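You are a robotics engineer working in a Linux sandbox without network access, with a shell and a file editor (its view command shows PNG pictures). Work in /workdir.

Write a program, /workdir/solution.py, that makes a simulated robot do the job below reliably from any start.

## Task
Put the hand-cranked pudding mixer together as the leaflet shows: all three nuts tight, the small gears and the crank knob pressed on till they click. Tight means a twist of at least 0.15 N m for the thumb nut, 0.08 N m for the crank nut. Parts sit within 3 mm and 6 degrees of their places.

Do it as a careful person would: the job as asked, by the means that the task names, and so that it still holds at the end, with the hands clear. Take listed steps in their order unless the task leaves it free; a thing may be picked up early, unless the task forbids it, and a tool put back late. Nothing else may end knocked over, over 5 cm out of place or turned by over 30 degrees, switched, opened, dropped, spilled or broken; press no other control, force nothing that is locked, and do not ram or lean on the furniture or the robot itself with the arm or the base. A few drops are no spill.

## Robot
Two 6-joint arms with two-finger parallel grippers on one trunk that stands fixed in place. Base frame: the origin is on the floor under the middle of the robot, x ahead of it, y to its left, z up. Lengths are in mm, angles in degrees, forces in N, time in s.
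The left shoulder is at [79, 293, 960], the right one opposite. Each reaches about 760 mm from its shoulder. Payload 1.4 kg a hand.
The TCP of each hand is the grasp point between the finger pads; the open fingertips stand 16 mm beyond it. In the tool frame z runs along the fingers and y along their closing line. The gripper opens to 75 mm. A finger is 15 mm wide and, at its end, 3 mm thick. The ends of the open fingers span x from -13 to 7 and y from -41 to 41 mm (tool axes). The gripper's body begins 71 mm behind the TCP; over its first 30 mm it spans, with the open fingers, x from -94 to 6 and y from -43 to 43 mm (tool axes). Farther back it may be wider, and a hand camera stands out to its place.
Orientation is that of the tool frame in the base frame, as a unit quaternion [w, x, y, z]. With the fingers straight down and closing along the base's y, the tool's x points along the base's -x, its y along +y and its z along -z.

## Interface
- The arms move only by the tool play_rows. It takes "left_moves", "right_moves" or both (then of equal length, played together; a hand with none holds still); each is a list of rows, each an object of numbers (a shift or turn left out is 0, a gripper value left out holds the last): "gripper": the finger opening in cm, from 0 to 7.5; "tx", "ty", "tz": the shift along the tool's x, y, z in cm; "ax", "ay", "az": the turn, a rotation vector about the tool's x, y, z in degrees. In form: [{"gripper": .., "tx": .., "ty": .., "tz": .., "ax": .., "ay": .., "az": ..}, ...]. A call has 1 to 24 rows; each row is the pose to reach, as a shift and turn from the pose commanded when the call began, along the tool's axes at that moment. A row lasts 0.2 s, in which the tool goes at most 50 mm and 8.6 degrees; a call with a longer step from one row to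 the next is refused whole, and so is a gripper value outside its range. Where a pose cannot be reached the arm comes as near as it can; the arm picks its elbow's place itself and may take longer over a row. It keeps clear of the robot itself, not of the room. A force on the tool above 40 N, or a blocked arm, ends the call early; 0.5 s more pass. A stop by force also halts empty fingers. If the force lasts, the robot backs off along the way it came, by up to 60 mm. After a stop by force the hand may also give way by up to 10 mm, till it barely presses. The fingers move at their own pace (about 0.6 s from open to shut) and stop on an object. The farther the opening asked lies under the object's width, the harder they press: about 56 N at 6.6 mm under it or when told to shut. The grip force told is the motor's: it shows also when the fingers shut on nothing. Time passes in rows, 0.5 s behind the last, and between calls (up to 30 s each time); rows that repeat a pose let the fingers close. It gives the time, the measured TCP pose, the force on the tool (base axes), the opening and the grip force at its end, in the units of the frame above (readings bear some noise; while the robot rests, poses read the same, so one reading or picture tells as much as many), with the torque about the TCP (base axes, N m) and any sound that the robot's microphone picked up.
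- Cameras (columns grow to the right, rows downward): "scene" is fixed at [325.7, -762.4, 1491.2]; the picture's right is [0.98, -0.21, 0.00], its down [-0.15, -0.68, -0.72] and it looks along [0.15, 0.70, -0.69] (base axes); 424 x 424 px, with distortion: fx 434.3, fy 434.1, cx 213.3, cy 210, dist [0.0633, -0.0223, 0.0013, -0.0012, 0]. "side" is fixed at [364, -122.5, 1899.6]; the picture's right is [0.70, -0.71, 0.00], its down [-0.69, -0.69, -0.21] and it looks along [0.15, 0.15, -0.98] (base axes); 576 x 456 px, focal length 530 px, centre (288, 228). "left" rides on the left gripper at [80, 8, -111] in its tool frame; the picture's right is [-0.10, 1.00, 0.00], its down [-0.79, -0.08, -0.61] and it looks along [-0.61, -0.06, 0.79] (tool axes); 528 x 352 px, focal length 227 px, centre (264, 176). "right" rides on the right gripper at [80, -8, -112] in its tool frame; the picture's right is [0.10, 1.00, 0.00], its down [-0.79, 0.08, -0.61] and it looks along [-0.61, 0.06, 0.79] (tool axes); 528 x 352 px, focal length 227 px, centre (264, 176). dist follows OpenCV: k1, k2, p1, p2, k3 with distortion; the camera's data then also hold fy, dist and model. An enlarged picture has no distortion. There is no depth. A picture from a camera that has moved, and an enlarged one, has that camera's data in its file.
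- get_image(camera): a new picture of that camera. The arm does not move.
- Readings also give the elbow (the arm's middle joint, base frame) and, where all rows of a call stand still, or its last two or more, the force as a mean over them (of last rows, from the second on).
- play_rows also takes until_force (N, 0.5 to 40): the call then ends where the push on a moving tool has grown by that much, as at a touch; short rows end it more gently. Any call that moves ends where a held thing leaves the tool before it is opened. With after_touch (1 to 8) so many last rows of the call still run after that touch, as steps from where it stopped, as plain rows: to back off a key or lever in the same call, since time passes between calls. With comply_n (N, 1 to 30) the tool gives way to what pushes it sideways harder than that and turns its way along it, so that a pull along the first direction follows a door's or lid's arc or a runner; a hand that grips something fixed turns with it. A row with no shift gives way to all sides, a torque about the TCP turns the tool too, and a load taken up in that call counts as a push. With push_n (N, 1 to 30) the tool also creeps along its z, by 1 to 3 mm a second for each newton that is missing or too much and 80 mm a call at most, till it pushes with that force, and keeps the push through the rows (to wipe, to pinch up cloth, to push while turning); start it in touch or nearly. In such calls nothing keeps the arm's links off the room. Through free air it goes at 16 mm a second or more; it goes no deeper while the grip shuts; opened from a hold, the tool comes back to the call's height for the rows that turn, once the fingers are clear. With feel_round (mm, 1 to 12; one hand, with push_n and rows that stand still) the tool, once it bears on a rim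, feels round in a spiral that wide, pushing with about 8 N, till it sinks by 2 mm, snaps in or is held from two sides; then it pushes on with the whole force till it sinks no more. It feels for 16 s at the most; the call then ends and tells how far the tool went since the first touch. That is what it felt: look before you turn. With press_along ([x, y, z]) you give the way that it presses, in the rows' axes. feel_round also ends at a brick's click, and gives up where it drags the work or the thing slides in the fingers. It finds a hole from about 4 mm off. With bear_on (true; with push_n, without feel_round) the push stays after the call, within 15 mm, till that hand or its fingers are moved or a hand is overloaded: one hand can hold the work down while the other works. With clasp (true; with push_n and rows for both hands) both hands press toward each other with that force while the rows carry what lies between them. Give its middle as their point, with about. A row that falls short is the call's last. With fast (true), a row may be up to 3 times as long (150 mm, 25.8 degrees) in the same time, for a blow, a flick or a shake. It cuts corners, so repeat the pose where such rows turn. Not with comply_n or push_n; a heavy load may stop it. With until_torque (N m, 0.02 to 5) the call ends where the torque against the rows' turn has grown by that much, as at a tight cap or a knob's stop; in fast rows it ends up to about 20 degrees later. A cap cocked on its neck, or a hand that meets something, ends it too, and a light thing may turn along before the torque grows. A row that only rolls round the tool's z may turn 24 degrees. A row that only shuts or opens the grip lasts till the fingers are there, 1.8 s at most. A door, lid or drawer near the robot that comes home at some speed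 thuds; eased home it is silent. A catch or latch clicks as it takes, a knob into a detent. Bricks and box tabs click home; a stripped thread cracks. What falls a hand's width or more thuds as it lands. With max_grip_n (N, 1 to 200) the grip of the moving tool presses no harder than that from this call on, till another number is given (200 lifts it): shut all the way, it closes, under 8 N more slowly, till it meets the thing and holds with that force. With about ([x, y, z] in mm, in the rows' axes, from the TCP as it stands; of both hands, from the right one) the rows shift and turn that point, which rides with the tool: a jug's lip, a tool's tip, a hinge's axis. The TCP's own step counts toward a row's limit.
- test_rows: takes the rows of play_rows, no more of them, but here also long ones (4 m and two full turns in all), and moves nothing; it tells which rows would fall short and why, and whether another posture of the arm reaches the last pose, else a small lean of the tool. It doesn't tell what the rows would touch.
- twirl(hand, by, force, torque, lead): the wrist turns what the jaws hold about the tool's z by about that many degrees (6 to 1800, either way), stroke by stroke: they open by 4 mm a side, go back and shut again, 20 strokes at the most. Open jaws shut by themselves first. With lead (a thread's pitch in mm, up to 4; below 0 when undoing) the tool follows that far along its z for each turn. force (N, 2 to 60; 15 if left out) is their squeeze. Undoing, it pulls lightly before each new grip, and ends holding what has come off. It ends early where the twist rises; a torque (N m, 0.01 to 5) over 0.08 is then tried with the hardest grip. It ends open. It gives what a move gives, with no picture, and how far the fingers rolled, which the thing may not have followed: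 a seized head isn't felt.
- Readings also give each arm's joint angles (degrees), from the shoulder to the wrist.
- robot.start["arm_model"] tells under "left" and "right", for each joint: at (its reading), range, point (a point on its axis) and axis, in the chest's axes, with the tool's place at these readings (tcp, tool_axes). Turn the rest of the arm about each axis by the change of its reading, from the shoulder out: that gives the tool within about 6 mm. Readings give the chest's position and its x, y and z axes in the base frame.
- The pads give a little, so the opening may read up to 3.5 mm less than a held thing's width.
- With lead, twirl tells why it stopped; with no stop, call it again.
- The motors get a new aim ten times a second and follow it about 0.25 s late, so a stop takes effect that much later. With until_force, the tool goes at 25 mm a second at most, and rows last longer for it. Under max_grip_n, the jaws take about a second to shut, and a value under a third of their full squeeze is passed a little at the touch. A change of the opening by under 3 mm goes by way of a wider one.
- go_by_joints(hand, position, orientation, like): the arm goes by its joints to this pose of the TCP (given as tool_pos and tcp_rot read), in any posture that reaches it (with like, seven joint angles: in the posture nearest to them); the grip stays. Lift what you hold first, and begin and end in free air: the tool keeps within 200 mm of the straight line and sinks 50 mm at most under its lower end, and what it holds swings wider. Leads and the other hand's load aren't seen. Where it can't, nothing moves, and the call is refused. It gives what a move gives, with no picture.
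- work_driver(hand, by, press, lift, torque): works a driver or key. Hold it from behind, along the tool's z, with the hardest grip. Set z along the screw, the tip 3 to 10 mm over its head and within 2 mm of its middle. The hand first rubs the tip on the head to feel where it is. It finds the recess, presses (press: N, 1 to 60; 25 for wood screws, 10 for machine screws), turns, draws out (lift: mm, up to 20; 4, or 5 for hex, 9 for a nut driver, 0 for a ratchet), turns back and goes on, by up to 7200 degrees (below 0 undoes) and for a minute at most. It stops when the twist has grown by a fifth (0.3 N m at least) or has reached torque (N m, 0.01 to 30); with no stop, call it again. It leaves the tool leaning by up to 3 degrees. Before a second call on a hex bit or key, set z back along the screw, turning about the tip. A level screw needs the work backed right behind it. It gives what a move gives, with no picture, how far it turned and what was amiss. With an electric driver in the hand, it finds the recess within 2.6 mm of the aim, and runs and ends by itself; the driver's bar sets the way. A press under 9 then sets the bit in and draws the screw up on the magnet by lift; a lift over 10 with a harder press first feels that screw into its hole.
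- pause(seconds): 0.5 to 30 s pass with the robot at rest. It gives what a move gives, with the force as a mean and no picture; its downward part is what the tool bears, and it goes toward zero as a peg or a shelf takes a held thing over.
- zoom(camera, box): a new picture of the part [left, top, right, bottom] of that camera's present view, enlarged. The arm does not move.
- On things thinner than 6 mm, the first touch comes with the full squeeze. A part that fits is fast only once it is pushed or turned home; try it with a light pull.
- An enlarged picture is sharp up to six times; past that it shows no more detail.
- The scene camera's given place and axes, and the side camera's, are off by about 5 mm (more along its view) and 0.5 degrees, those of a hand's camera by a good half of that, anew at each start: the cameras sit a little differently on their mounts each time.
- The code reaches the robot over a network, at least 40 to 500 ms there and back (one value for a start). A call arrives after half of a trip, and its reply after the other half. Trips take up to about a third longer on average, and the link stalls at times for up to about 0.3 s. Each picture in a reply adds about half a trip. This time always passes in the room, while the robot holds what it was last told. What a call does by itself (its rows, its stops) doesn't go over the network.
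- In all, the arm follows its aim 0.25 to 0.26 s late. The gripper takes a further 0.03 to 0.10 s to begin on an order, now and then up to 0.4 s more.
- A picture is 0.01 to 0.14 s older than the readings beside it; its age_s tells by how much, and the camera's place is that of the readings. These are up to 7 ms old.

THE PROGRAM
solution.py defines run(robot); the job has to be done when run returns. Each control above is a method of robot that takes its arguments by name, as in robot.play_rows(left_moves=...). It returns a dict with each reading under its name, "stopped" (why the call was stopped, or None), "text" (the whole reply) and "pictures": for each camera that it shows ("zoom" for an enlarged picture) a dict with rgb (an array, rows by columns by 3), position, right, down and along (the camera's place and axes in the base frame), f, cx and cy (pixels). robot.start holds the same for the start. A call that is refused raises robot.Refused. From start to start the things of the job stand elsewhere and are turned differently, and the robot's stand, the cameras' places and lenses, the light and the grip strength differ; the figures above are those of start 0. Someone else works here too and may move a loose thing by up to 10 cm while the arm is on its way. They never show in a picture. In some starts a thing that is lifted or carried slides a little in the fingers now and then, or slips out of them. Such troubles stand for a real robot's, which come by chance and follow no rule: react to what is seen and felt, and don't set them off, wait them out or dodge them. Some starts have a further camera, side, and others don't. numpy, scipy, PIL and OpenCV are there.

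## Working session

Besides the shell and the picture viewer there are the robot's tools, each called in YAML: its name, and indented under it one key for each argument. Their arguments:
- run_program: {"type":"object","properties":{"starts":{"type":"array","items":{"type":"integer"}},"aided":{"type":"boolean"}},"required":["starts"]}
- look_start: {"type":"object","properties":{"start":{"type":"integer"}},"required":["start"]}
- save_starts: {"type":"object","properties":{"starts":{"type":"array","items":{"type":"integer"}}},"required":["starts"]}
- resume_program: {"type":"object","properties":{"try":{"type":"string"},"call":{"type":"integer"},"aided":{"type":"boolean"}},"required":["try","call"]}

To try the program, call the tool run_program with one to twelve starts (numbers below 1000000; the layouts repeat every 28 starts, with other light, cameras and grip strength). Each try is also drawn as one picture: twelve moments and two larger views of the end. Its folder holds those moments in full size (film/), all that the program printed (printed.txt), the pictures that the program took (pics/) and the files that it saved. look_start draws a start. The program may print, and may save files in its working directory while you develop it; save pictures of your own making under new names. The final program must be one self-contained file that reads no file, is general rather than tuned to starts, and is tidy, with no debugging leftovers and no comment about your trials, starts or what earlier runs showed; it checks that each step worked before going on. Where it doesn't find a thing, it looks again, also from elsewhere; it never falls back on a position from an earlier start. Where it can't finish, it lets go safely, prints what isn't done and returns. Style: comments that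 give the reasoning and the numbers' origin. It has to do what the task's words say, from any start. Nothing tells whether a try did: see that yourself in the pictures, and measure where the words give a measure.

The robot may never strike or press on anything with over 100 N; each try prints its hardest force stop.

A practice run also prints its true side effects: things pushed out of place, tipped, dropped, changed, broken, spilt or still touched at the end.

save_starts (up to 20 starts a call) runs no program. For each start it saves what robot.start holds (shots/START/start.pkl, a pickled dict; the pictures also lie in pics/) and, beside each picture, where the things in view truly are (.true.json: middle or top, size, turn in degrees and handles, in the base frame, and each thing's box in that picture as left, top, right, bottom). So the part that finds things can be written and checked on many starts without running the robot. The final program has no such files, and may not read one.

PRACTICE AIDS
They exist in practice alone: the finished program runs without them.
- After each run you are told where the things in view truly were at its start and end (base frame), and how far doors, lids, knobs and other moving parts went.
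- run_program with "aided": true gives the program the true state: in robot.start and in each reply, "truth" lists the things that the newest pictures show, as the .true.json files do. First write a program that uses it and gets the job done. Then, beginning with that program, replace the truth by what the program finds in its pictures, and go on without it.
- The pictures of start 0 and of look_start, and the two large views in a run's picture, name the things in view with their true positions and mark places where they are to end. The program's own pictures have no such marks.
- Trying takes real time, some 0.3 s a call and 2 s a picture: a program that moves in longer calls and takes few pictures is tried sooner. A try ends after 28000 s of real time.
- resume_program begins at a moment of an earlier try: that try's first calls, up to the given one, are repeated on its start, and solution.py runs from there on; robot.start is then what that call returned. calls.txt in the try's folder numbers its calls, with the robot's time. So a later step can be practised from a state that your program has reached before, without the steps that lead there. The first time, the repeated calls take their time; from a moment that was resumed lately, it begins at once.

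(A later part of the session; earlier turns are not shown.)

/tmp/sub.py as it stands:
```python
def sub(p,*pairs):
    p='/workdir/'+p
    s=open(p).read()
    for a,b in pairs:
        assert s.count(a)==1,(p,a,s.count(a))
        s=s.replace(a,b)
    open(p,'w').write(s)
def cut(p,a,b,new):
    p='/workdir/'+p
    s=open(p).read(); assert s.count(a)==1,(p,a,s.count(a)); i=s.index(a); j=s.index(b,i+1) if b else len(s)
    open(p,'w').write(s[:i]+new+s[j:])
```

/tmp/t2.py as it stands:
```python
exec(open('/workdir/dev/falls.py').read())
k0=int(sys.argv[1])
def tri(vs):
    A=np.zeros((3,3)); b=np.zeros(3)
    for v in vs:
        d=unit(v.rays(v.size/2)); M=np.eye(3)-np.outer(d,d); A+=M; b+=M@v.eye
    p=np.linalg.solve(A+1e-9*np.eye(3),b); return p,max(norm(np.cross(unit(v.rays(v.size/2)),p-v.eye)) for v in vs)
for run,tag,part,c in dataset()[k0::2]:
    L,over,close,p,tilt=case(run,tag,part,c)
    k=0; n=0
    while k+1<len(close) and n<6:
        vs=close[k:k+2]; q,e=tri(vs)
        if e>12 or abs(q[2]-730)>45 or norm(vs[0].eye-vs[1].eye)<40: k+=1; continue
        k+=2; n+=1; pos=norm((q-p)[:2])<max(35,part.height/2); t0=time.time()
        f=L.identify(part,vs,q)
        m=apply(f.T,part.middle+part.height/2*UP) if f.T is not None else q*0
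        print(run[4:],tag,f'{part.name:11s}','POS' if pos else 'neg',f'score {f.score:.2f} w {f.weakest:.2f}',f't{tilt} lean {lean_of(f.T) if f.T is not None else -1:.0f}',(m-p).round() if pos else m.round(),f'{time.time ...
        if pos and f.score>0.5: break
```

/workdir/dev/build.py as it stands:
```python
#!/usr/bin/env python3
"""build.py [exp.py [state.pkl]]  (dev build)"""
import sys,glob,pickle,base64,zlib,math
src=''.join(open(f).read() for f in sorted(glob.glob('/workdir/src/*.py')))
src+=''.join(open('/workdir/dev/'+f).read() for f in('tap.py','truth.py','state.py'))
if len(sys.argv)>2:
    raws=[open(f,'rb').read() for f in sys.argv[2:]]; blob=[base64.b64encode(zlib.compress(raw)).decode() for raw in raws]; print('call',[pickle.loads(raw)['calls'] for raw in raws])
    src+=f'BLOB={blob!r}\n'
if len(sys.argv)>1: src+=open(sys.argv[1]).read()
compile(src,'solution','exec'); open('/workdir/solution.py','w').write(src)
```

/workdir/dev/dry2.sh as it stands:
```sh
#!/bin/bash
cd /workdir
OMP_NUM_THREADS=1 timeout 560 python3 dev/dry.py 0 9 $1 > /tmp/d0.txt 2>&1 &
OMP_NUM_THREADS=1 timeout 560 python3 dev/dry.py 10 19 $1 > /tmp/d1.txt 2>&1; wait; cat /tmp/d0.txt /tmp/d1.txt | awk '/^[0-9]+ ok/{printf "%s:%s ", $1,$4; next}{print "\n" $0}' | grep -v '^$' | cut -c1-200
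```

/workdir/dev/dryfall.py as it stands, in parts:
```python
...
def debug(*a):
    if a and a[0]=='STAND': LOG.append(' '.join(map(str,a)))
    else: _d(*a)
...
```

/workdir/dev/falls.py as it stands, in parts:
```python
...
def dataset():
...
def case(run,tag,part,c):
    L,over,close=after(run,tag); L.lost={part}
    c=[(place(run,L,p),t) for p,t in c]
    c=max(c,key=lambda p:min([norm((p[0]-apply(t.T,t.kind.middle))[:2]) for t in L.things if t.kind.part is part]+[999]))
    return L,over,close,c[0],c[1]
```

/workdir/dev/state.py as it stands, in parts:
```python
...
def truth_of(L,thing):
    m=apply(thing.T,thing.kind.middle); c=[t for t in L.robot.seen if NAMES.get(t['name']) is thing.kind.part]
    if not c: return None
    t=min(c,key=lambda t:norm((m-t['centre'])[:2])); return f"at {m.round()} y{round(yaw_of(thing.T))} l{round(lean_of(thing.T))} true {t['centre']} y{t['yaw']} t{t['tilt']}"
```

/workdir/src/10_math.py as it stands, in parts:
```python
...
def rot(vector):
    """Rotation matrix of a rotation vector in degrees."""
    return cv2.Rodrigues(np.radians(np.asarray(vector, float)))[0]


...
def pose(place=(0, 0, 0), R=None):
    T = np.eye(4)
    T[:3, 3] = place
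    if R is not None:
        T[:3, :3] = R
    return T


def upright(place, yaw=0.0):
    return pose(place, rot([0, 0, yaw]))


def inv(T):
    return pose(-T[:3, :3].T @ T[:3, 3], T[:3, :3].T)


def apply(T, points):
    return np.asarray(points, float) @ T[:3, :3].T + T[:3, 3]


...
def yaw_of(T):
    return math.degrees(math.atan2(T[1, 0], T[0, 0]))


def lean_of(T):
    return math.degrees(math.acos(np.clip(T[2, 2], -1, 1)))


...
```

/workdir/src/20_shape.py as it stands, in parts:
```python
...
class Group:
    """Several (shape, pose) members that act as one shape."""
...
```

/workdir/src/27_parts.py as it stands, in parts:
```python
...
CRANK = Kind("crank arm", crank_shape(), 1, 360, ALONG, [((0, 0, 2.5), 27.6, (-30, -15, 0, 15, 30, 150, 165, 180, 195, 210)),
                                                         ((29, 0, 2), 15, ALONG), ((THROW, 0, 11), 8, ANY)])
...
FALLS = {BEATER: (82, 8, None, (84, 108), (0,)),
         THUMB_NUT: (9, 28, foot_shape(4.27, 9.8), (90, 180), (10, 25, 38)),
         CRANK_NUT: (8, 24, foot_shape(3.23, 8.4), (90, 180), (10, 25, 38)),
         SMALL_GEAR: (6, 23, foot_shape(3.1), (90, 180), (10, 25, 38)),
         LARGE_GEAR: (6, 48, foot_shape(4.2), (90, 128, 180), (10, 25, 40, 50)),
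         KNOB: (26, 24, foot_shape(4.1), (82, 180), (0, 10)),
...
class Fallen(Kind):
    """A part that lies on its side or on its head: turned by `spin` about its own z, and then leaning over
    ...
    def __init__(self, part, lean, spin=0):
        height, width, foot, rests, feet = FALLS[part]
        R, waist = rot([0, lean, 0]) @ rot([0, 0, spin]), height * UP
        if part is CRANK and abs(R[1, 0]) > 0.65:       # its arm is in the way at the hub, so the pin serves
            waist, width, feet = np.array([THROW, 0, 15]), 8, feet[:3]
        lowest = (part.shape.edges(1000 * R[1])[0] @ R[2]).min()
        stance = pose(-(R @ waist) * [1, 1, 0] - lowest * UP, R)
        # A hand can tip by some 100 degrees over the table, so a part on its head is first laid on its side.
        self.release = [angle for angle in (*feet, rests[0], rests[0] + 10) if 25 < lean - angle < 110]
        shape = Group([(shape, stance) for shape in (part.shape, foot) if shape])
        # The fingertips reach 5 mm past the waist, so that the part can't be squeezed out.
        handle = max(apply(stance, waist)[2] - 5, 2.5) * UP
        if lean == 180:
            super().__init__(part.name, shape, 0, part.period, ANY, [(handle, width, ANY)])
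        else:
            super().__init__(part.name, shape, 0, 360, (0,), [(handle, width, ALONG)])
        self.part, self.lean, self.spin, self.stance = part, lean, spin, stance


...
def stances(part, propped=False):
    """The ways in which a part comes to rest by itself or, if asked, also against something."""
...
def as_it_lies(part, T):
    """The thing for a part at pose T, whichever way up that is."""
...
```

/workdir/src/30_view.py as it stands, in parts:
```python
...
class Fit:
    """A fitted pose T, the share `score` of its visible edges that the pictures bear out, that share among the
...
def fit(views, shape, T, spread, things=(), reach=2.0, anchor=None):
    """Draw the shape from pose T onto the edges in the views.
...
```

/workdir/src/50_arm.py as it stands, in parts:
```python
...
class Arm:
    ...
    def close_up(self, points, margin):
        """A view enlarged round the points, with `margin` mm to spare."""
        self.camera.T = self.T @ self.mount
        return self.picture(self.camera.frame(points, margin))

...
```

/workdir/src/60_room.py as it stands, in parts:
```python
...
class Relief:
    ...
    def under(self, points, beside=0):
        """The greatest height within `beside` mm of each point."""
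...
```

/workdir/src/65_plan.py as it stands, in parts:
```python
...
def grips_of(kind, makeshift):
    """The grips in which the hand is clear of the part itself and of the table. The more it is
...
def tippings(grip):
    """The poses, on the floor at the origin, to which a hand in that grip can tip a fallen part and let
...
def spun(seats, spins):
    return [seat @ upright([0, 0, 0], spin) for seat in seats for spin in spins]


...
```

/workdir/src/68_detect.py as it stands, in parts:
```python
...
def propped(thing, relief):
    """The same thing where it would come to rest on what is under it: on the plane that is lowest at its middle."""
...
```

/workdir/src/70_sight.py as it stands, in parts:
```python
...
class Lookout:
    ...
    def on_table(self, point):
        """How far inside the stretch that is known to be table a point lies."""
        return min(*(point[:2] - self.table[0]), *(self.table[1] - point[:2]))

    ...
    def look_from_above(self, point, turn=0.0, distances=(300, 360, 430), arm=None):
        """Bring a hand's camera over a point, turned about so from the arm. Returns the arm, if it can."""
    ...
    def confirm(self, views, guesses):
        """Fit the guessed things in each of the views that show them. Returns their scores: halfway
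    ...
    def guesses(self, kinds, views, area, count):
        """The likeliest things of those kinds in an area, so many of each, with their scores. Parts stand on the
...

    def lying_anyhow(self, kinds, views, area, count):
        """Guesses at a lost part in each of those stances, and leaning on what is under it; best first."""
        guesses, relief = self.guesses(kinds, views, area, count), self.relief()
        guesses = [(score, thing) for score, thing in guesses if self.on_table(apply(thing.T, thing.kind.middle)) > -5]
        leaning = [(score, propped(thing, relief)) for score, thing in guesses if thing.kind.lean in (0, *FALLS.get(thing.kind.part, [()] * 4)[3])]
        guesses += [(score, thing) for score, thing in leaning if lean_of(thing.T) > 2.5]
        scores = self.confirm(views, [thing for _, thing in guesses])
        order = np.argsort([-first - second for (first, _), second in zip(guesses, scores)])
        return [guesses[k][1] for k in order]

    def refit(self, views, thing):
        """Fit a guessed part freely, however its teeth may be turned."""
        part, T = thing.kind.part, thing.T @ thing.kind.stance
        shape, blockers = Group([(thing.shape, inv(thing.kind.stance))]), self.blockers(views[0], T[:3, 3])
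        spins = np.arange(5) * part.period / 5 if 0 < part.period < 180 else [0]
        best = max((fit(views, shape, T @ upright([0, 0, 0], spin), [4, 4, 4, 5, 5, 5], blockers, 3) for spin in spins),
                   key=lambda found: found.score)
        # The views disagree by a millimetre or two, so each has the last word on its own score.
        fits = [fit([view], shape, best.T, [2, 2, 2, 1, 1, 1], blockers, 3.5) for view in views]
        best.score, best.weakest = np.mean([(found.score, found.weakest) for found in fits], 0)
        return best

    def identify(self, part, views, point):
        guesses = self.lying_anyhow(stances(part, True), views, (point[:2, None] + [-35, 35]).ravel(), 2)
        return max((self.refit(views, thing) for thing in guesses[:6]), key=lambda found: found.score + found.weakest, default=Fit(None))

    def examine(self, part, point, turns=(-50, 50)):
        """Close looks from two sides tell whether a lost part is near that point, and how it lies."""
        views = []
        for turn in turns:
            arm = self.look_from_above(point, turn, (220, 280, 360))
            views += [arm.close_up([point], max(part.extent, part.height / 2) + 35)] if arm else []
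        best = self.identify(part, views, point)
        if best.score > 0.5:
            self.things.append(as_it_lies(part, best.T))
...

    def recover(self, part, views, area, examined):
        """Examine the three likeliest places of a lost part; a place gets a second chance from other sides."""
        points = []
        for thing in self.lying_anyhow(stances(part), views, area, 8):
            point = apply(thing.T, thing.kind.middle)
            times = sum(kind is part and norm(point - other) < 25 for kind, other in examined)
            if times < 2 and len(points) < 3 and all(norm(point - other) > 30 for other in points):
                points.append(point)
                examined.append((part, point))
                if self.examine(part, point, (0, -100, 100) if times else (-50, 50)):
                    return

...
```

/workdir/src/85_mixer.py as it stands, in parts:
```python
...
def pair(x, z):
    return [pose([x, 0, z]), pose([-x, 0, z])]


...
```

```bash
cd /workdir && cat > /tmp/t4.py <<'EOF'
exec(open('/tmp/t2.py').read().split('for run,tag')[0].replace('int(sys.argv[1])','0'))
run,tag,part,c=[d for d in dataset() if (d[0][4:],d[1])==('start2','drop3')][0]
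L,over,close,p,tilt=case(run,tag,part,c)
vs=close[:2]; q,e=tri(vs); print(p,q,e)
gs=L.guesses(stances(part,True),vs,(q[:2,None]+[-35,35]).ravel(),2)
for s,t in gs: print(t.kind.lean,round(s,2),apply(t.T,t.kind.middle).round(),round(yaw_of(t.T)))
for t in L.lying_anyhow(stances(part,True),vs,(q[:2,None]+[-35,35]).ravel(),2)[:14]:
    T=t.T@t.kind.stance; f=L.refit(vs,t); print(t.kind.lean,round(lean_of(T)),apply(T,[0,0,52]).round(),round(yaw_of(t.T)),'->',round(f.score,2),round(f.weakest,2),round(lean_of(f.T)),apply(f.T,[0,0,52]).round())
best=[]
for yaw in (158,-22):
  for spin in range(0,90,10):
    T=pose(p,rot([0,0,yaw])@rot([0,85,0])@rot([0,0,spin]))@pose([0,0,-52]); f=fit(vs,part.shape,T,[4,4,4,5,5,5],(),5); best.append(f); print(yaw,spin,round(f.score,2),round(lean_of(f.T)),apply(f.T,[0,0,52]).round())
EOF
OMP_NUM_THREADS=1 timeout 300 python3 /tmp/t4.py
```

```text
[ 475.62 -303.83  749.  ] [ 477.88 -305.32  724.44] 0.7254891234183618
0 0.14 [ 472. -282.  724.] 10
0 0.12 [ 486. -279.  724.] 80
30 0.19 [ 500. -275.  724.] 148
30 0.19 [ 500. -275.  724.] -32
30 0.18 [ 504. -308.  724.] -106
30 0.18 [ 504. -308.  724.] 74
60 0.29 [ 478. -306.  724.] 180
60 0.29 [ 478. -306.  724.] 0
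60 0.29 [ 489. -300.  724.] 180
60 0.29 [ 489. -300.  724.] 0
150 0.19 [ 496. -316.  724.] 32
150 0.19 [ 472. -299.  724.] -169
84 0.18 [ 475. -308.  724.] 180
84 0.18 [ 475. -308.  724.] 0
84 0.18 [ 475. -295.  724.] 180
84 0.18 [ 475. -295.  724.] 0
108 0.31 [ 474. -296.  724.] -159
108 0.31 [ 474. -296.  724.] 21
108 0.31 [ 487. -296.  724.] -159
108 0.31 [ 487. -296.  724.] 21
108 103 [ 478. -309.  749.] -172 -> 0.28 0.11 101 [ 478. -309.  750.]
108 110 [ 480. -306.  757.] -171 -> 0.3 0.16 107 [ 479. -307.  755.]
108 108 [ 480. -299.  743.] -170 -> 0.29 0.19 106 [ 480. -299.  745.]
60 60 [ 480. -308.  753.] -10 -> 0.24 0.17 58 [ 483. -308.  751.]
60 60 [ 488. -307.  753.] 169 -> 0.24 0.11 61 [ 486. -307.  754.]
108 108 [ 484. -302.  743.] -170 -> 0.3 0.2 105 [ 483. -302.  741.]
60 60 [ 488. -308.  753.] 12 -> 0.26 0.12 64 [ 489. -308.  754.]
60 60 [ 483. -308.  753.] 171 -> 0.29 0.17 66 [ 480. -307.  756.]
108 110 [ 496. -299.  745.] 25 -> 0.25 0.1 109 [ 495. -299.  745.]
84 84 [ 479. -303.  746.] -177 -> 0.66 0.61 84 [ 479. -303.  749.]
84 100 [ 476. -305.  750.] 176 -> 0.39 0.36 95 [ 477. -305.  747.]
108 108 [ 493. -297.  743.] 10 -> 0.26 0.16 102 [ 492. -299.  745.]
84 84 [ 480. -304.  746.] 180 -> 0.66 0.61 84 [ 479. -303.  749.]
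84 104 [ 486. -308.  758.] 4 -> 0.27 0.15 102 [ 486. -308.  757.]
158 0 0.19 87 [ 476. -303.  750.]
158 10 0.2 89 [ 476. -302.  747.]
158 20 0.18 83 [ 477. -303.  749.]
158 30 0.22 86 [ 477. -304.  752.]
158 40 0.22 75 [ 477. -304.  754.]
158 50 0.2 77 [ 478. -305.  754.]
158 60 0.17 79 [ 478. -306.  749.]
158 70 0.16 85 [ 476. -306.  751.]
158 80 0.16 89 [ 477. -305.  749.]
-22 0 0.13 85 [ 478. -304.  748.]
-22 10 0.1 85 [ 479. -305.  749.]
-22 20 0.1 86 [ 477. -304.  751.]
-22 30 0.1 91 [ 478. -303.  746.]
-22 40 0.14 95 [ 478. -304.  749.]
-22 50 0.13 93 [ 476. -304.  747.]
-22 60 0.16 90 [ 479. -304.  746.]
-22 70 0.17 91 [ 480. -305.  747.]
-22 80 0.17 86 [ 480. -305.  747.]
```

```bash
cd /workdir && cat > /tmp/e4.py <<'EOF'
exec(open('/tmp/sub.py').read())
cut('src/70_sight.py','    def lying_anyhow(self','    def recover(self','''    def lying_anyhow(self, kinds, views, area, count):
        """Guesses at a lost part in each of those stances, flat or leaning on what is under it; best first."""
        guesses, relief = self.guesses(kinds, views, area, count), self.relief()
        guesses = [(score, thing) for score, thing in guesses if self.on_table(apply(thing.T, thing.kind.middle)) > -5]
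        leaning = [(score, propped(thing, relief)) for score, thing in guesses]
        guesses += [(score, thing) for score, thing in leaning if lean_of(thing.T) > 2.5]
        scores = self.confirm(views, [thing for _, thing in guesses])
        return [guesses[k][1] for k in np.argsort([-rough - fine for (rough, _), fine in zip(guesses, scores)])]

    def refit(self, views, thing):
        """Fit a guessed part freely, however its teeth may be turned. Returns a score and the part's pose."""
        part, T = thing.kind.part, thing.T @ thing.kind.stance
        shape, blockers = Group([(thing.shape, inv(thing.kind.stance))]), self.blockers(views[0], T[:3, 3])
        spins = np.arange(5) * part.period / 5 if 0 < part.period < 180 else [0]
        fits = [fit(views, shape, T, [4, 4, 4, 5, 5, 5], blockers, 3) for T in spun([T], spins)]
        T = max(fits, key=lambda found: found.score).T
        # The views disagree by up to 3 mm. A tray's rim bears out the long sides of a nut on edge, but not its ends.
        return np.mean([fit([view], shape, T, [2, 2, 2, 1, 1, 1], blockers, 3.5).weakest for view in views]), T

    def examine(self, part, point, turns=(-50, 50)):
        """Close looks from several sides tell whether a lost part is near that point, and how it lies."""
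        views = []
        for turn in turns:
            arm = self.look_from_above(point, turn, (220, 280, 360))
            views += [arm.close_up([point], max(part.extent, part.height / 2) + 35)] if arm else []
        guesses = self.lying_anyhow(stances(part, True), views, (point[:2, None] + [-35, 35]).ravel(), 2)
        score, T = max((self.refit(views, thing) for thing in guesses[:20]), key=lambda pair: pair[0], default=(0, None))
        debug("examine", part.name, point.round(), round(score, 2))
        if score > 0.34:
            self.things.append(as_it_lies(part, T))
            debug("EXAMINED", part.name, round(lean_of(T)), round(score, 2), truth_of(self, self.things[-1]))
        return score > 0.34

''')
EOF
python3 /tmp/e4.py; cat >> dev/falls.py <<'EOF'
def identify(L,part,views,point):
    guesses = L.lying_anyhow(stances(part, True), views, (point[:2, None] + [-35, 35]).ravel(), 2)
    s,T=max((L.refit(views, thing) for thing in guesses[:20]), key=lambda pair: pair[0], default=(0, None)); return Fit(T,s,s)
EOF
sed -i 's/L.identify(/identify(L,/; s/f.score>0.5: break/f.score>0.34:\n            th=as_it_lies(part,f.T); L.things.append(th); print("     looks",th.kind.name,round(th.kind.lean),round(lean_of(th.T),1),th.T[2,3].round(),[round(L.search(v,th,10).score,2) for v in vs],"takes",len(L.takes(th)),len(L.takes(th,True)),run[4:],tag); break/' /tmp/t2.py
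(OMP_NUM_THREADS=1 timeout 500 python3 /tmp/t2.py 0 > /tmp/o0.txt 2>&1 & OMP_NUM_THREADS=1 timeout 500 python3 /tmp/t2.py 1 > /tmp/o1.txt 2>&1; wait); cat /tmp/o0.txt /tmp/o1.txt | grep -v "neg score 0.0"| sed -z 's/\n     looks/ |/g' | sort -k3,5 | sed 's/ w [0-9.]* / /; s/ start[0-9]* drop.$//'
```

```text
start0 drop0 beater      POS score 0.68 t85 lean 82 [ 2. -2. -0.] 8.2s | beater 82 0.0 720.0 [0.72, 0.7] takes 14 14
start13 drop4 beater      POS score 0.64 t84 lean 84 [ 2. -2. -1.] 7.8s | beater 84 0.0 718.0 [0.69, 0.65] takes 1 1
start2 drop3 beater      POS score 0.61 t85 lean 84 [ 3.  1. -0.] 8.4s | beater 84 0.0 723.0 [0.62, 0.69] takes 6 6
start6 drop1 beater      POS score 0.44 t84 lean 83 [ 0. -1. -1.] 8.4s | beater 83 0.0 722.0 [0.52, 0.55] takes 8 8
start7 drop3 beater      POS score 0.62 t0 lean 0 [-0.  1.  1.] 7.4s | beater 0 0.3 725.0 [0.72, 0.74] takes 155 361
start7 drop5 beater      POS score 0.56 t109 lean 111 [-0.  0.  1.] 7.7s | beater 111 0.0 724.0 [0.6, 0.65] takes 5 5
start9 drop1 beater      POS score 0.62 t0 lean 1 [ 1. -0.  2.] 7.9s | beater 0 1.0 722.0 [0.7, 0.7] takes 131 321
start13 drop5 cover       POS score 0.68 t0 lean 0 [ 3. -1.  1.] 0.3s | cover 0 0.4 725.0 [0.81, 0.68] takes 14 69
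start2 drop5 cover       POS score 0.73 t9 lean 8 [ 3. -2.  1.] 0.6s | cover 0 8.4 730.0 [0.81, 0.78] takes 10 57
start6 drop2 cover       POS score 0.68 t0 lean 1 [ 1. -0. -0.] 0.4s | cover 0 0.7 723.0 [0.76, 0.77] takes 11 55
start7 drop4 cover       POS score 0.75 t0 lean 1 [ 3. -0. -1.] 0.5s | cover 0 0.8 722.0 [0.81, 0.88] takes 6 25
start9 drop4 cover       POS score 0.73 t4 lean 4 [ 0. -0.  1.] 0.6s | cover 0 4.1 729.0 [0.83, 0.75] takes 12 60
start0 drop5 crank arm   POS score 0.41 t111 lean 113 [ 3. -0.  0.] 3.2s | crank arm 113 0.0 719.0 [0.53, 0.5] takes 0 0
start2 drop0 crank arm   POS score 0.72 t20 lean 22 [-2. -2.  2.] 3.6s | crank arm 0 22.0 737.0 [0.75, 0.76] takes 62 260
start0 drop2 crank knob  POS score 0.67 t0 lean 1 [-3. -1.  2.] 2.8s | crank knob 0 0.8 722.0 [0.7, 0.78] takes 126 299
start2 drop1 crank knob  POS score 0.45 t144 lean 145 [-0. -1.  1.] 2.6s | crank knob 145 0.0 721.0 [0.47, 0.64] takes 23 23
start6 drop0 crank knob  POS score 0.55 t0 lean 0 [ 2. -1. -1.] 2.8s | crank knob 0 0.3 719.0 [0.72, 0.79] takes 46 91
start7 drop0 crank knob  POS score 0.56 t81 lean 82 [-1.  1.  0.] 2.5s | crank knob 82 0.0 724.0 [0.75, 0.72] takes 19 19
start7 drop1 crank knob  POS score 0.56 t81 lean 81 [-0. -0.  2.] 2.4s | crank knob 81 0.0 725.0 [0.75, 0.76] takes 10 10
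start9 drop5 crank knob  POS score 0.62 t81 lean 80 [-2. -0.  3.] 2.4s | crank knob 80 0.0 726.0 [0.78, 0.69] takes 11 11
start2 drop1 crank knob  neg score 0.18 t144 lean 78 [363. 316. 742.] 3.1s
start0 drop3 crank nut   POS score 0.77 t0 lean 1 [-3. -0.  3.] 5.1s | crank nut 0 0.7 727.0 [0.84, 0.82] takes 25 294
start2 drop2 crank nut   neg score 0.15 t180 lean 85 [359. 316. 727.] 4.4s
start9 drop0 crank nut   neg score 0.10 t0 lean 151 [636. 336. 730.] 3.7s
start9 drop0 crank nut   neg score 0.70 t0 lean 1 [485. 437. 742.] 4.4s
start13 drop1 large gear  POS score 0.62 t123 lean 123 [-2.  1. -0.] 5.5s | large gear 123 0.0 722.0 [0.67, 0.67] takes 9 9
start6 drop3 large gear  POS score 0.57 t16 lean 16 [-0. -0. -1.] 5.8s | large gear 0 15.5 730.0 [0.56, 0.62] takes 37 114
start13 drop0 small gear  POS score 0.75 t0 lean 1 [ 1. -3. -2.] 5.3s | small gear 0 1.2 721.0 [0.84, 0.76] takes 0 289
start6 drop5 small gear  POS score 0.75 t180 lean 180 [-1. -1.  3.] 6.1s | small gear 180 0.1 726.0 [0.83, 0.8] takes 159 324
start7 drop2 small gear  POS score 0.68 t0 lean 1 [ 1.  1. -2.] 6.2s | small gear 0 0.7 718.0 [0.72, 0.68] takes 0 29
start9 drop2 small gear  POS score 0.47 t90 lean 91 [ 3. -1.  0.] 5.3s | small gear 91 0.0 723.0 [0.62, 0.56] takes 18 18
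start13 drop2 thumb nut   POS score 0.60 t180 lean 180 [ 2. -3.  0.] 4.3s | thumb nut 180 0.5 720.0 [0.66, 0.8] takes 44 91
start9 drop3 thumb nut   POS score 0.65 t0 lean 5 [ 1. -0. -0.] 4.6s | thumb nut 0 4.5 723.0 [0.79, 0.71] takes 59 490
start6 drop4 thumb nut   neg score 0.19 t90 lean 19 [ 422. -368.  728.] 5.0s
start6 drop4 thumb nut   neg score 0.21 t90 lean 16 [ 422. -369.  729.] 4.7s
```

```bash
cd /workdir && python3 - <<'EOF'
exec(open('/tmp/sub.py').read())
sub('src/70_sight.py',
("""        if score > 0.34:
            self.things.append(as_it_lies(part, T))
            debug("EXAMINED", part.name, round(lean_of(T)), round(score, 2), truth_of(self, self.things[-1]))
        return score > 0.34
""","""        if score < 0.34:
            return False
        thing = as_it_lies(part, T)
        rim = apply(thing.T, thing.kind.rim)
        floor = self.relief().under(rim.mean(0))
        if np.abs(rim[:, 2] - floor).max() < 4:     # within the fit's error, it lies flat
            thing.T = upright([*thing.T[:2, 3], floor], yaw_of(thing.T))
        self.things.append(thing)
        debug("EXAMINED", part.name, round(lean_of(T)), round(score, 2), truth_of(self, thing))
        return True
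"""))
EOF
cat > /tmp/t5.py <<'EOF'
exec(open('/workdir/dev/falls.py').read())
for part in FALLS:
    ks=list(stances(part,True)[1:])+[Fallen(part,45),Fallen(part,135)]
    if part is CRANK: ks+=[Fallen(CRANK,113,83),Fallen(CRANK,113,-75),Fallen(CRANK,60,180),Fallen(CRANK,60,90),Fallen(CRANK,140,120),Fallen(CRANK,150,170),Fallen(CRANK,90,130)]
    for k in ks:
        g=grips_of(k,False); m=grips_of(k,True)
        print(part.name,k.lean,k.spin,k.release,'handle',k.handles[0][0].round(1),'grips',len(g),len(m),'tippable tilts',sorted({x.tilt for x in g+m if tippings(x)}))
EOF
OMP_NUM_THREADS=1 timeout 300 python3 /tmp/t5.py
```

```text
beater 30 0 [0] handle [ 0.  0. 68.] grips 0 0 tippable tilts []
beater 60 0 [0] handle [ 0.   0.  39.4] grips 16 16 tippable tilts [-45, -40, -35, -30, -20, -10, 0, 10, 30, 38, 45, 50, 53, 56, 60, 65]
beater 150 0 [84, 94] handle [ 0.   0.  14.8] grips 0 0 tippable tilts []
beater 84 0 [0] handle [ 0.   0.  19.8] grips 16 16 tippable tilts [-45, -40, -35, -30, -20, -10, 30, 38, 45, 50, 53, 56, 60]
beater 108 0 [0] handle [0.  0.  4.6] grips 12 12 tippable tilts [-45, -40, -35, -30, 38, 45, 50, 53, 56]
beater 45 0 [0] handle [ 0.   0.  55.8] grips 0 0 tippable tilts []
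beater 135 0 [84, 94] handle [ 0.   0.  11.6] grips 0 0 tippable tilts []
thumb nut 30 0 [] handle [0.  0.  7.3] grips 30 30 tippable tilts []
thumb nut 60 0 [10, 25] handle [ 0.   0.  10.3] grips 30 30 tippable tilts [-45, -40, -35, -30, -20, -10, 0, 10, 20, 30, 38, 45, 50, 53, 56]
thumb nut 120 0 [25, 38, 90] handle [ 0.   0.  10.3] grips 30 30 tippable tilts [-45, -40, -35, -30, -20, -10, 0, 10, 20, 30, 38, 45, 50, 53, 56]
thumb nut 150 0 [90, 100] handle [0.  0.  7.3] grips 30 30 tippable tilts [-45, -40, -35, -30, -20, -10, 0, 10, 20, 30, 38, 45, 50, 53, 56]
thumb nut 90 0 [10, 25, 38] handle [0.  0.  9.3] grips 30 30 tippable tilts [-45, -40, -35, -30, -20, -10, 0, 10, 20, 30, 38, 45, 50, 53, 56]
thumb nut 180 0 [90, 100] handle [0.  0.  2.5] grips 312 624 tippable tilts [-40, -35, -30, 38, 45, 50, 53]
thumb nut 45 0 [10] handle [0.  0.  9.3] grips 30 30 tippable tilts [-45, -40, -35, -30, -20, -10, 0, 10, 20, 30, 38, 45, 50, 53, 56]
thumb nut 135 0 [38, 90, 100] handle [0.  0.  9.3] grips 30 30 tippable tilts [-45, -40, -35, -30, -20, -10, 0, 10, 20, 30, 38, 45, 50, 53, 56]
crank nut 30 0 [] handle [0.  0.  5.4] grips 30 30 tippable tilts []
crank nut 60 0 [10, 25] handle [0. 0. 8.] grips 30 30 tippable tilts [-45, -40, -35, -30, -20, -10, 0, 10, 20, 30, 38, 45, 50, 53, 56]
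crank nut 120 0 [25, 38, 90] handle [0. 0. 8.] grips 30 30 tippable tilts [-45, -40, -35, -30, -20, -10, 0, 10, 20, 30, 38, 45, 50, 53, 56]
crank nut 150 0 [90, 100] handle [0.  0.  5.4] grips 30 30 tippable tilts [-45, -40, -35, -30, -20, -10, 0, 10, 20, 30, 38, 45, 50, 53, 56]
crank nut 90 0 [10, 25, 38] handle [0.  0.  7.3] grips 30 30 tippable tilts [-45, -40, -35, -30, -20, -10, 0, 10, 20, 30, 38, 45, 50, 53, 56]
crank nut 180 0 [90, 100] handle [0.  0.  2.5] grips 312 624 tippable tilts [-40, -35, -30, 38, 45, 50, 53]
crank nut 45 0 [10] handle [0.  0.  7.1] grips 30 30 tippable tilts [-45, -40, -35, -30, -20, -10, 0, 10, 20, 30, 38, 45, 50, 53, 56]
crank nut 135 0 [38, 90, 100] handle [0.  0.  7.1] grips 30 30 tippable tilts [-45, -40, -35, -30, -20, -10, 0, 10, 20, 30, 38, 45, 50, 53, 56]
small gear 30 0 [] handle [0.  0.  6.9] grips 30 30 tippable tilts []
small gear 60 0 [10, 25] handle [0.  0.  9.6] grips 30 30 tippable tilts [-45, -40, -35, -30, -20, -10, 0, 10, 20, 30, 38, 45, 50, 53, 56]
small gear 120 0 [25, 38, 90] handle [0.  0.  9.6] grips 30 30 tippable tilts [-45, -40, -35, -30, -20, -10, 0, 10, 20, 30, 38, 45, 50, 53, 56]
small gear 150 0 [90, 100] handle [0.  0.  8.1] grips 30 30 tippable tilts [-45, -40, -35, -30, -20, -10, 0, 10, 20, 30, 38, 45, 50, 53, 56]
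small gear 90 0 [10, 25, 38] handle [0.  0.  8.4] grips 30 30 tippable tilts [-45, -40, -35, -30, -20, -10, 0, 10, 20, 30, 38, 45, 50, 53, 56]
small gear 180 0 [90, 100] handle [0. 0. 6.] grips 360 720 tippable tilts [-45, -40, -35, -30, 38, 45, 50, 53, 56]
small gear 45 0 [10] handle [0.  0.  8.7] grips 30 30 tippable tilts [-45, -40, -35, -30, -20, -10, 0, 10, 20, 30, 38, 45, 50, 53, 56]
small gear 135 0 [38, 90, 100] handle [0.  0.  8.7] grips 30 30 tippable tilts [-45, -40, -35, -30, -20, -10, 0, 10, 20, 30, 38, 45, 50, 53, 56]
large gear 30 0 [] handle [ 0.   0.  12.9] grips 30 30 tippable tilts []
large gear 60 0 [10, 25] handle [ 0.   0.  19.9] grips 32 32 tippable tilts [-45, -40, -35, -30, -20, -10, 0, 10, 20, 30, 38, 45, 50, 53, 56, 60]
large gear 150 0 [50, 90, 100] handle [ 0.   0.  22.6] grips 32 32 tippable tilts [-45, -40, -35, -30, -20, -10, 0, 10, 20, 30, 38, 45, 50, 53, 56, 60]
large gear 90 0 [10, 25, 40, 50] handle [ 0.   0.  20.4] grips 32 32 tippable tilts [-45, -40, -35, -30, -20, -10, 0, 10, 20, 30, 38, 45, 50, 53, 56, 60]
large gear 128 0 [25, 40, 50, 90, 100] handle [ 0.   0.  18.6] grips 32 32 tippable tilts [-45, -40, -35, -30, -20, -10, 0, 10, 20, 30, 38, 45, 50, 53, 56, 60]
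large gear 180 0 [90, 100] handle [ 0.  0. 23.] grips 384 768 tippable tilts [-45, -40, -35, -30, 38, 45, 50, 53, 56, 60]
large gear 45 0 [10] handle [ 0.   0.  17.1] grips 32 32 tippable tilts [-45, -40, -35, -30, -20, -10, 0, 10, 20, 30, 38, 45, 50, 53, 56, 60]
large gear 135 0 [40, 50, 90, 100] handle [ 0.   0.  19.6] grips 32 32 tippable tilts [-45, -40, -35, -30, -20, -10, 0, 10, 20, 30, 38, 45, 50, 53, 56, 60]
crank knob 30 0 [0] handle [ 0.  0. 22.] grips 32 32 tippable tilts [-45, -40, -35, -30, -20, -10, 0, 10, 20, 30, 38, 45, 50, 53, 56, 60]
crank knob 60 0 [0, 10] handle [ 0.   0.  15.8] grips 30 30 tippable tilts [-45, -40, -35, -30, -20, -10, 0, 10, 20, 30, 38, 45, 50, 53, 56]
crank knob 120 0 [82, 92] handle [0.  0.  8.5] grips 30 30 tippable tilts [-45, -40, -35, -30, -20, -10, 0, 10, 20, 30, 38, 45, 50, 53, 56]
crank knob 150 0 [82, 92] handle [0.  0.  7.8] grips 30 30 tippable tilts [-45, -40, -35, -30, -20, -10, 20, 30, 38, 45, 50, 53, 56]
crank knob 82 0 [0, 10] handle [0.  0.  7.5] grips 30 30 tippable tilts [-45, -40, -35, -30, -20, 30, 38, 45, 50, 53, 56]
crank knob 180 0 [82, 92] handle [0. 0. 5.] grips 360 720 tippable tilts [-45, -40, -35, 45, 50, 53, 56]
crank knob 45 0 [0, 10] handle [ 0.   0.  19.7] grips 32 32 tippable tilts [-45, -40, -35, -30, -20, -10, 0, 10, 20, 30, 38, 45, 50, 53, 56, 60]
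crank knob 135 0 [82, 92] handle [0.  0.  8.6] grips 30 30 tippable tilts [-45, -40, -35, -30, -20, -10, 0, 10, 20, 30, 38, 45, 50, 53, 56]
crank arm 90 83 [10, 25, 38] handle [0.  0.  3.5] grips 10 10 tippable tilts [-40, -35, -30, -20, -10, 0, 38, 45, 50, 53]
crank arm 90 -83 [10, 25, 38] handle [0.  0.  3.5] grips 10 10 tippable tilts [-40, -35, -30, -20, -10, 0, 38, 45, 50, 53]
crank arm 108 83 [10, 25, 38] handle [0.  0.  2.5] grips 0 0 tippable tilts []
crank arm 108 -83 [10, 25, 38] handle [0.  0.  2.5] grips 0 0 tippable tilts []
crank arm 167 180 [72, 78, 90, 100] handle [0.  0.  2.7] grips 26 26 tippable tilts [-40, -35, -30, -20, 30, 38, 45, 50, 53]
crank arm 45 0 [10] handle [ 0.   0.  39.5] grips 34 34 tippable tilts [-45, -40, -35, -30, -20, -10, 0, 10, 20, 30, 38, 45, 50, 53, 56, 60, 65]
crank arm 135 0 [38, 72, 78, 90, 100] handle [ 0.  0. 46.] grips 36 36 tippable tilts [-45, -40, -35, -30, -20, -10, 0, 10, 20, 30, 38, 45, 50, 53, 56, 60, 65, 70]
crank arm 113 83 [10, 25, 38] handle [0.  0.  2.5] grips 0 0 tippable tilts []
crank arm 113 -75 [10, 25, 38] handle [0.  0.  2.5] grips 0 0 tippable tilts []
crank arm 60 180 [10, 25] handle [0.  0.  9.6] grips 30 30 tippable tilts [-45, -40, -35, -30, -20, -10, 0, 10, 20, 30, 38, 45, 50, 53, 56]
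crank arm 60 90 [10, 25] handle [ 0.   0.  15.1] grips 0 0 tippable tilts []
crank arm 140 120 [38, 90, 100] handle [ 0.   0.  15.6] grips 0 0 tippable tilts []
crank arm 150 170 [72, 78, 90, 100] handle [0.  0.  6.2] grips 30 30 tippable tilts [-45, -40, -35, -30, -20, -10, 0, 10, 20, 30, 38, 45, 50, 53, 56]
crank arm 90 130 [10, 25, 38] handle [ 0.   0.  41.9] grips 14 14 tippable tilts [-45, -40, -35, -30, -20, -10, 0, 38, 45, 50, 53, 56, 60, 65]
```

```bash
cd /workdir && sed -i 's/np.array(\[THROW, 0, 15\]), 8, feet/np.array([THROW, 0, 17.5]), 8, feet/' src/27_parts.py && OMP_NUM_THREADS=1 timeout 300 python3 /tmp/t5.py | grep "crank arm" | cut -c1-170; python3 dev/build.py && python3 dev/lint.py; rm -rf /tmp/src_bak8; cp -r src /tmp/src_bak8; dev/dry2.sh 5
```

```text
crank arm 90 83 [10, 25, 38] handle [0.  0.  3.5] grips 12 12 tippable tilts [-40, -35, -30, -20, -10, 0, 30, 38, 45, 50, 53]
crank arm 90 -83 [10, 25, 38] handle [0.  0.  3.5] grips 12 12 tippable tilts [-40, -35, -30, -20, -10, 0, 30, 38, 45, 50, 53]
crank arm 108 83 [10, 25, 38] handle [0.  0.  2.5] grips 2 2 tippable tilts [50, 53]
crank arm 108 -83 [10, 25, 38] handle [0.  0.  2.5] grips 2 2 tippable tilts [50, 53]
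crank arm 167 180 [72, 78, 90, 100] handle [0.  0.  2.7] grips 26 26 tippable tilts [-40, -35, -30, -20, 30, 38, 45, 50, 53]
crank arm 45 0 [10] handle [ 0.   0.  39.5] grips 34 34 tippable tilts [-45, -40, -35, -30, -20, -10, 0, 10, 20, 30, 38, 45, 50, 53, 56, 60, 65]
crank arm 135 0 [38, 72, 78, 90, 100] handle [ 0.  0. 46.] grips 36 36 tippable tilts [-45, -40, -35, -30, -20, -10, 0, 10, 20, 30, 38, 45, 50, 53, 56, 60, 65, 70]
crank arm 113 83 [10, 25, 38] handle [0.  0.  2.5] grips 0 0 tippable tilts []
crank arm 113 -75 [10, 25, 38] handle [0.  0.  2.5] grips 0 0 tippable tilts []
crank arm 60 180 [10, 25] handle [0.  0.  9.6] grips 30 30 tippable tilts [-45, -40, -35, -30, -20, -10, 0, 10, 20, 30, 38, 45, 50, 53, 56]
crank arm 60 90 [10, 25] handle [ 0.   0.  16.4] grips 0 0 tippable tilts []
crank arm 140 120 [38, 90, 100] handle [ 0.   0.  13.7] grips 3 3 tippable tilts [50, 53, 56]
crank arm 150 170 [72, 78, 90, 100] handle [0.  0.  6.2] grips 30 30 tippable tilts [-45, -40, -35, -30, -20, -10, 0, 10, 20, 30, 38, 45, 50, 53, 56]
crank arm 90 130 [10, 25, 38] handle [ 0.   0.  41.9] grips 16 16 tippable tilts [-45, -40, -35, -30, -20, -10, 0, 10, 30, 38, 45, 50, 53, 56, 60, 65]
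unused x in hand_points
unused k in bowl_shape
unused k in beater_shape
unused outline in underside
unused ys in underside
unused fingers in find_mount
unused spread in find_mount
unused inward in climb
unused tilts in grips_of
unused relief in grips_of
unused shown in usual_outline
unused ways in usual_outline
unused total in add
unused spins in guesses
unused level in guesses
unused relief in lying_anyhow
unused shape in refit
unused blockers in refit
unused table in find_missing
unused x in find_missing
unused y in find_missing
unused near in find_missing
unused aside in find_missing
unused spread in search
unused k in align
unused relief in rim_grip
unused on_bowl in seats_of
unused swing in wiggle
unused part in wiggle
unused tool in wiggle
unused taken in mount
unused names in g
unused home in load_state
unused B in truth_near
unused off in surveyed
never used __getattr__
never used from_truth
never used on_plane
never used pics
never used restore
Traceback (most recent call last):
  File "/workdir/dev/dry.py", line 65, in <module>
    try: L.do(step); break
         ~~~~^^^^^^
  File "src", line 2826, in do
  File "src", line 2678, in mount
  File "/workdir/dev/dry.py", line 28, in insert
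    if step.kind is CRANK: s.hook_on(arm,seat,step,0)
                           ~~~~~~~~~^^^^^^^^^^^^^^^^^
  File "src", line 2598, in hook_on
TypeError: 'NoneType' object is not subscriptable
Traceback (most recent call last):
  File "/workdir/dev/dry.py", line 65, in <module>
    try: L.do(step); break
         ~~~~^^^^^^
  File "src", line 2826, in do
  File "src", line 2678, in mount
  File "/workdir/dev/dry.py", line 28, in insert
    if step.kind is CRANK: s.hook_on(arm,seat,step,0)
                           ~~~~~~~~~^^^^^^^^^^^^^^^^^
  File "src", line 2598, in hook_on
TypeError: 'NoneType' object is not subscriptable
```

```bash
cd /workdir && cat dev/dry.py
```

```text
"""dry.py first last [seed]: the whole job without physics or pictures, to try the planning"""
exec(open('/workdir/dev/pics.py').read())
import traceback
LOG=[]
def debug(*a):
    if a and a[0] in('FETCH','ASIDE','WORKPLACE','WIND','TROUBLE','RIGHT','TURN'): LOG.append(' '.join(map(str,a)))
def dump(*a): pass
def on_trouble(*a): pass
def truth_near(*a): pass
def fake_play(s,aims,opening=None,after=0,**o):
    for A in aims:
        q=s.linkage.joints(A)
        if q is None or s.linkage.spare(q)<-2: LOG.append(f'  UNREACHABLE aim {A[:3,3].round()} {traceback.extract_stack()[-3].name}/{traceback.extract_stack()[-2].name} {None if q is None else q.round()}'); break
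    s.rows=getattr(s,'rows',0)+len(aims)
    if aims: s.aim=s.read=aims[-1]
    if opening is not None: s.opening=opening if opening else s.want-1
Arm.play=fake_play; Arm.rest=lambda s,seconds=0:None; Arm.close_up=lambda s,*a:None; Arm.picture=lambda s,*a:None; Arm.want=5
class Dry(Fitter):
    def look_at(s,*a,**k): return True
    def sight_mixer(s,*a,**k): return True
    def sight_held(s,*a,**k): return True
    def sight_both(s,*a,**k): return True
    def check_seated(s,*a,**k): return None
    def search(s,view,thing,*a,**k): return Fit(thing.T,1)
    def pick(s,thing,arm,grip): arm.want=grip.width; return super().pick(thing,arm,grip)
    def sight_offset(s,*a): pass
    def insert(s,arm,seat,step,away):
        if step.kind is CRANK: s.hook_on(arm,seat,step,0)
        s.align(arm,seat,step.entry+5,1,away); s.lower(arm,seat,step.rest)
    def square_crank(s): step=STEPS[8]; s.turn_crank(s.seats_of(step)[0],10); s.turn_crank(s.seats_of(step)[0],0)
    def wind(s,nut,step):
        seat=min(step.seats,key=lambda seat:norm(s.offset(nut.T,seat)[:3])); arm,grip,first,last=s.winding(seat,nut.kind)
        if first-last<150 or grip.tilt: debug('WIND',arm.name,grip.tilt,round(first-last))
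        s.go(arm,shifted(levelled(s.bowl.T@seat,first),(step.rest+20)*UP)@inv(grip.hold),grip.gape); nut.tight=True; nut.T=s.bowl.T@seat
def layout(n,seed=0):
    r=type('R',(),{})(); r.start=pickle.load(open(f'/workdir/shots/{n}/start.pkl','rb')); r.seen=[]
    L=Dry(r); seen={}
    for f in glob.glob(f'/workdir/shots/{n}/pics/*.true.json')+glob.glob(f'/workdir/runs/*_start{n}/pics/0*.true.json'):
        d=json.load(open(f))
        for t in d if isinstance(d,list) else d.get('things',[]):
            if t['name'] in NAMES and sum(k[0]==NAMES[t['name']].name for k in seen)<NAMES[t['name']].count and not any(k[0]==NAMES[t['name']].name and norm(np.subtract(k[1],t['centre']))<5 for k in seen): seen[NAMES[t['name']].name,tuple(t['centre'])]=t
    L.things=[true_thing(t) for t in seen.values()]; L.bowl=[t for t in L.things if t.kind is BOWL][0]; L.middle=L.bowl.T[:3,3].copy(); L.furthest=L.middle[0]+100
    rng=np.random.default_rng(seed*100+n)
    front={1:301,3:251,6:347,9:245,12:352,13:316,14:303,2:244,5:247,8:249,11:347}.get(n,min(apply(t.T,t.kind.rim)[:,0].min() for t in L.things)-8); mid={4:-230}.get(n,L.middle[1]); L.table=np.array([[front,mid-580],[max(apply(t.T,t.kind.middle)[0] for t in L.things),mid+580]])
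    def drop(th,near,rad):
        rel=Relief([t for t in L.things if t is not th])
        for _ in range(3000):
            p=np.array([*(near[:2]+rng.uniform(-rad,rad,2)),0]); p[2]=rel.under(p); T=upright(p,rng.uniform(0,360))
            if p[2]<TABLE+5 and front+20<p[0]<L.middle[0]+150 and rel.under(apply(T,th.kind.points),10).max()<p[2]+.5: th.T=T; return True
    for k in L.missing():
        if k.handles:
            while k in L.missing(): th=Thing(k,np.eye(4)); drop(th,L.middle+[-100,0,0],250); L.things.append(th)
    if seed:
        for i in rng.permutation(len(L.loose()))[:5]: th=L.loose()[i]; drop(th,th.T[:3,3],80)
    for a in L.arms: a.reply={a.name+'_grip_force':0}
    L.busy=L.arms[0]
    for a in L.arms: L.park(a)
    return L
if __name__=='__main__':
  for n in range(int(sys.argv[1]),int(sys.argv[2])+1):
    LOG.clear(); t0=time.time(); L=layout(n,int(sys.argv[3]) if len(sys.argv)>3 else 0); res='ok'
    try:
        for step in STEPS:
            for k in range(3):
                try: L.do(step); break
                except Trouble as e:
                    LOG.append('TROUBLE '+str(e)+' in '+'/'.join(f.name for f in traceback.extract_tb(e.__traceback__)[2:]))
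                    if k==2: raise
                    L.free_hand(); L.find_mixer()
                    if L.workplace is not None and not L.at_workplace(): L.workplace=None
        for a in L.arms: L.park(a)
    except Trouble as e: res='FAIL '+str(e)+' in '+'/'.join(f.name for f in traceback.extract_tb(e.__traceback__)[2:])
    print(n,res,'asides',sum(l.startswith('ASIDE') for l in LOG),'rows',sum(getattr(a,'rows',0) for a in L.arms),round(time.time()-t0),'s',flush=True)
    for l in LOG:
        if l.startswith(('  UNR','WIND','TROUBLE','WORK')) or res!='ok' and l in LOG[-3:] or os.environ.get('V'): print('    ',l)
```

```bash
cd /workdir && sed -i 's/    def sight_offset(s,\*a): pass/    def sight_offset(s,*a): return np.zeros(6)/' dev/dry.py && dev/dry2.sh 5
```

```text
0:9 
     WORKPLACE 16.3 [646.  94. 720.] [496. 169. 720.] -107 ['small gear', 'small gear', 'crank nut', 'crank knob']
     WIND left 10 220
     WIND left 10 220
     WIND left 10 220
1:2 
     WORKPLACE 1.8 [583.  82. 720.] [413.  52. 720.] 90 ['cover']
2:4 
     WORKPLACE 2.3 [549.  99. 720.] [409.  54. 720.] -90 ['small gear', 'crank knob']
3:3 
     WORKPLACE 3.5 [560.  86. 720.] [410.  41. 720.] -107 ['large gear', 'crank knob']
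     WIND left 10 220
4:2 
     WORKPLACE 3.2 [ 455. -184.  720.] [ 405. -169.  720.] -48 []
     TROUBLE no hand can take the crank nut in mount/fetch/set_aside/ways_to_take
     WORKPLACE 3.6 [ 405. -169.  721.] [ 435. -199.  721.] -63 []
5:3 
     WORKPLACE 4.3 [540. 208. 720.] [360. 133. 720.] -105 ['large gear', 'small gear', 'thumb nut']
6:5 
     WORKPLACE 9.5 [606.   5. 720.] [456.  65. 720.] -106 ['large gear', 'small gear']
     WIND left 10 220
7:6 
     WORKPLACE 11.9 [635.  46. 720.] [455.  61. 720.] -94 ['beater', 'small gear', 'thumb nut', 'crank knob']
     WIND right 10 220
     WIND left 10 200
8:2 
     WORKPLACE 2.2 [548.  44. 720.] [418.  59. 720.] -90 ['crank nut']
9:3 
     WORKPLACE 3.7 [548. 144. 720.] [368.  84. 720.] -90 ['large gear', 'crank arm', 'small gear']
10:4 
     WORKPLACE 3.5 [548. 144. 720.] [378.  99. 720.] -90 ['small gear', 'thumb nut', 'crank nut']
11:5 
     WORKPLACE 9.7 [602.  29. 720.] [462. 134. 720.] -127 ['large gear', 'crank knob']
     WIND left 10 220
     WIND left 10 220
12:7 
     WORKPLACE 10.0 [641.  50. 720.] [461. 170. 720.] -89 ['cover', 'small gear', 'crank nut', 'crank knob']
     WIND left 10 220
13:4 
     WORKPLACE 5.6 [580.   7. 720.] [430.  82. 720.] -124 ['large gear', 'crank knob']
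14:5 
     WORKPLACE 6.7 [609. 151. 720.] [409.  46. 720.] -91 ['large gear', 'splash lid', 'small gear', 'crank knob']
15:1 
     WORKPLACE 1.6 [553.  47. 720.] [403.  47. 720.] -89 ['cover']
16:5 
     WORKPLACE 3.3 [584.  59. 720.] [404.  44. 720.] -86 ['large gear', 'small gear', 'crank knob']
17:3 
     WORKPLACE 2.3 [548.  44. 720.] [408.  59. 720.] -90 ['large gear', 'crank nut']
18:4 
     WORKPLACE 3.5 [598. 194. 720.] [418.  74. 720.] -105 ['cover', 'crank arm']
19:4 
     WORKPLACE 4.7 [595. 201. 720.] [405. 141. 720.] -120 ['large gear', 'small gear']
```

```bash
cd /workdir && for d in runs/038_* runs/037_* runs/036_*; do echo $d $(grep "== STATE" $d/debug.txt | tail -1) $(stat -c %y $d/debug.txt | cut -c12-19) $(stat -c %y $d/state_surveyed.pkl | cut -c12-19); done; free -g; nproc; df -h /workdir | tail -1; du -sh runs
```

```text
runs/038_start28 == STATE splashlid1 call 1187 t 3143 06:06:21 05:25:50
runs/038_start32 == STATE splashlid1 call 1061 t 3136 06:06:00 05:21:31
runs/038_start34 == STATE splashlid1 call 1059 t 3294 06:07:26 05:20:31
runs/038_start35 == STATE trouble9 call 1204 t 3388 06:10:15 05:23:47
runs/038_start37 == STATE surveyed call 1234 t 3226 06:06:13 06:06:04
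runs/038_start41 == STATE surveyed call 674 t 1687 05:40:48 05:40:30
runs/038_start42 == STATE splashlid1 call 1130 t 3310 06:10:39 05:21:39
runs/038_start44 == STATE splashlid1 call 1112 t 3075 06:04:01 05:18:03
runs/037_start10 == STATE largegear0 call 182 t 192 04:52:38
runs/037_start15 == STATE largegear0 call 208 t 227 04:52:25
runs/037_start2 == STATE largegear0 call 181 t 199 04:52:15
runs/037_start3 == STATE surveyed call 759 t 842 04:58:44 04:58:44
runs/036_start0 02:50:06
runs/036_start1 == STATE trouble9 call 1183 t 3241 03:41:16 03:06:08
runs/036_start12 == STATE splashlid1 call 1098 t 3041 03:36:51 03:04:55
runs/036_start13 == STATE trouble8 call 254 t 1409 03:10:22 03:05:07
runs/036_start14 == STATE trouble8 call 322 t 1631 03:14:10 03:08:40
runs/036_start16 03:05:15
runs/036_start18 02:57:11
runs/036_start19 02:53:24
runs/036_start3 == STATE cranknut0 call 1258 t 3300 03:43:32 03:34:32
runs/036_start4 02:47:09
runs/036_start6 == STATE trouble8 call 302 t 1540 03:11:58 03:07:14
runs/036_start9 == STATE trouble8 call 588 t 2166 03:21:39 03:02:49
               total        used        free      shared  buff/cache   available
Mem:               3           0           3           0           0           3
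Swap:              0           0           0
2
/dev/vda        252G  6.2G   76G   8% /
4.7G	runsstat: cannot statx 'runs/037_start10/state_surveyed.pkl': No such file or directory
stat: cannot statx 'runs/037_start15/state_surveyed.pkl': No such file or directory
stat: cannot statx 'runs/037_start2/state_surveyed.pkl': No such file or directory
stat: cannot statx 'runs/036_start0/state_surveyed.pkl': No such file or directory
stat: cannot statx 'runs/036_start16/state_surveyed.pkl': No such file or directory
stat: cannot statx 'runs/036_start18/state_surveyed.pkl': No such file or directory
stat: cannot statx 'runs/036_start19/state_surveyed.pkl': No such file or directory
stat: cannot statx 'runs/036_start4/state_surveyed.pkl': No such file or directory
```

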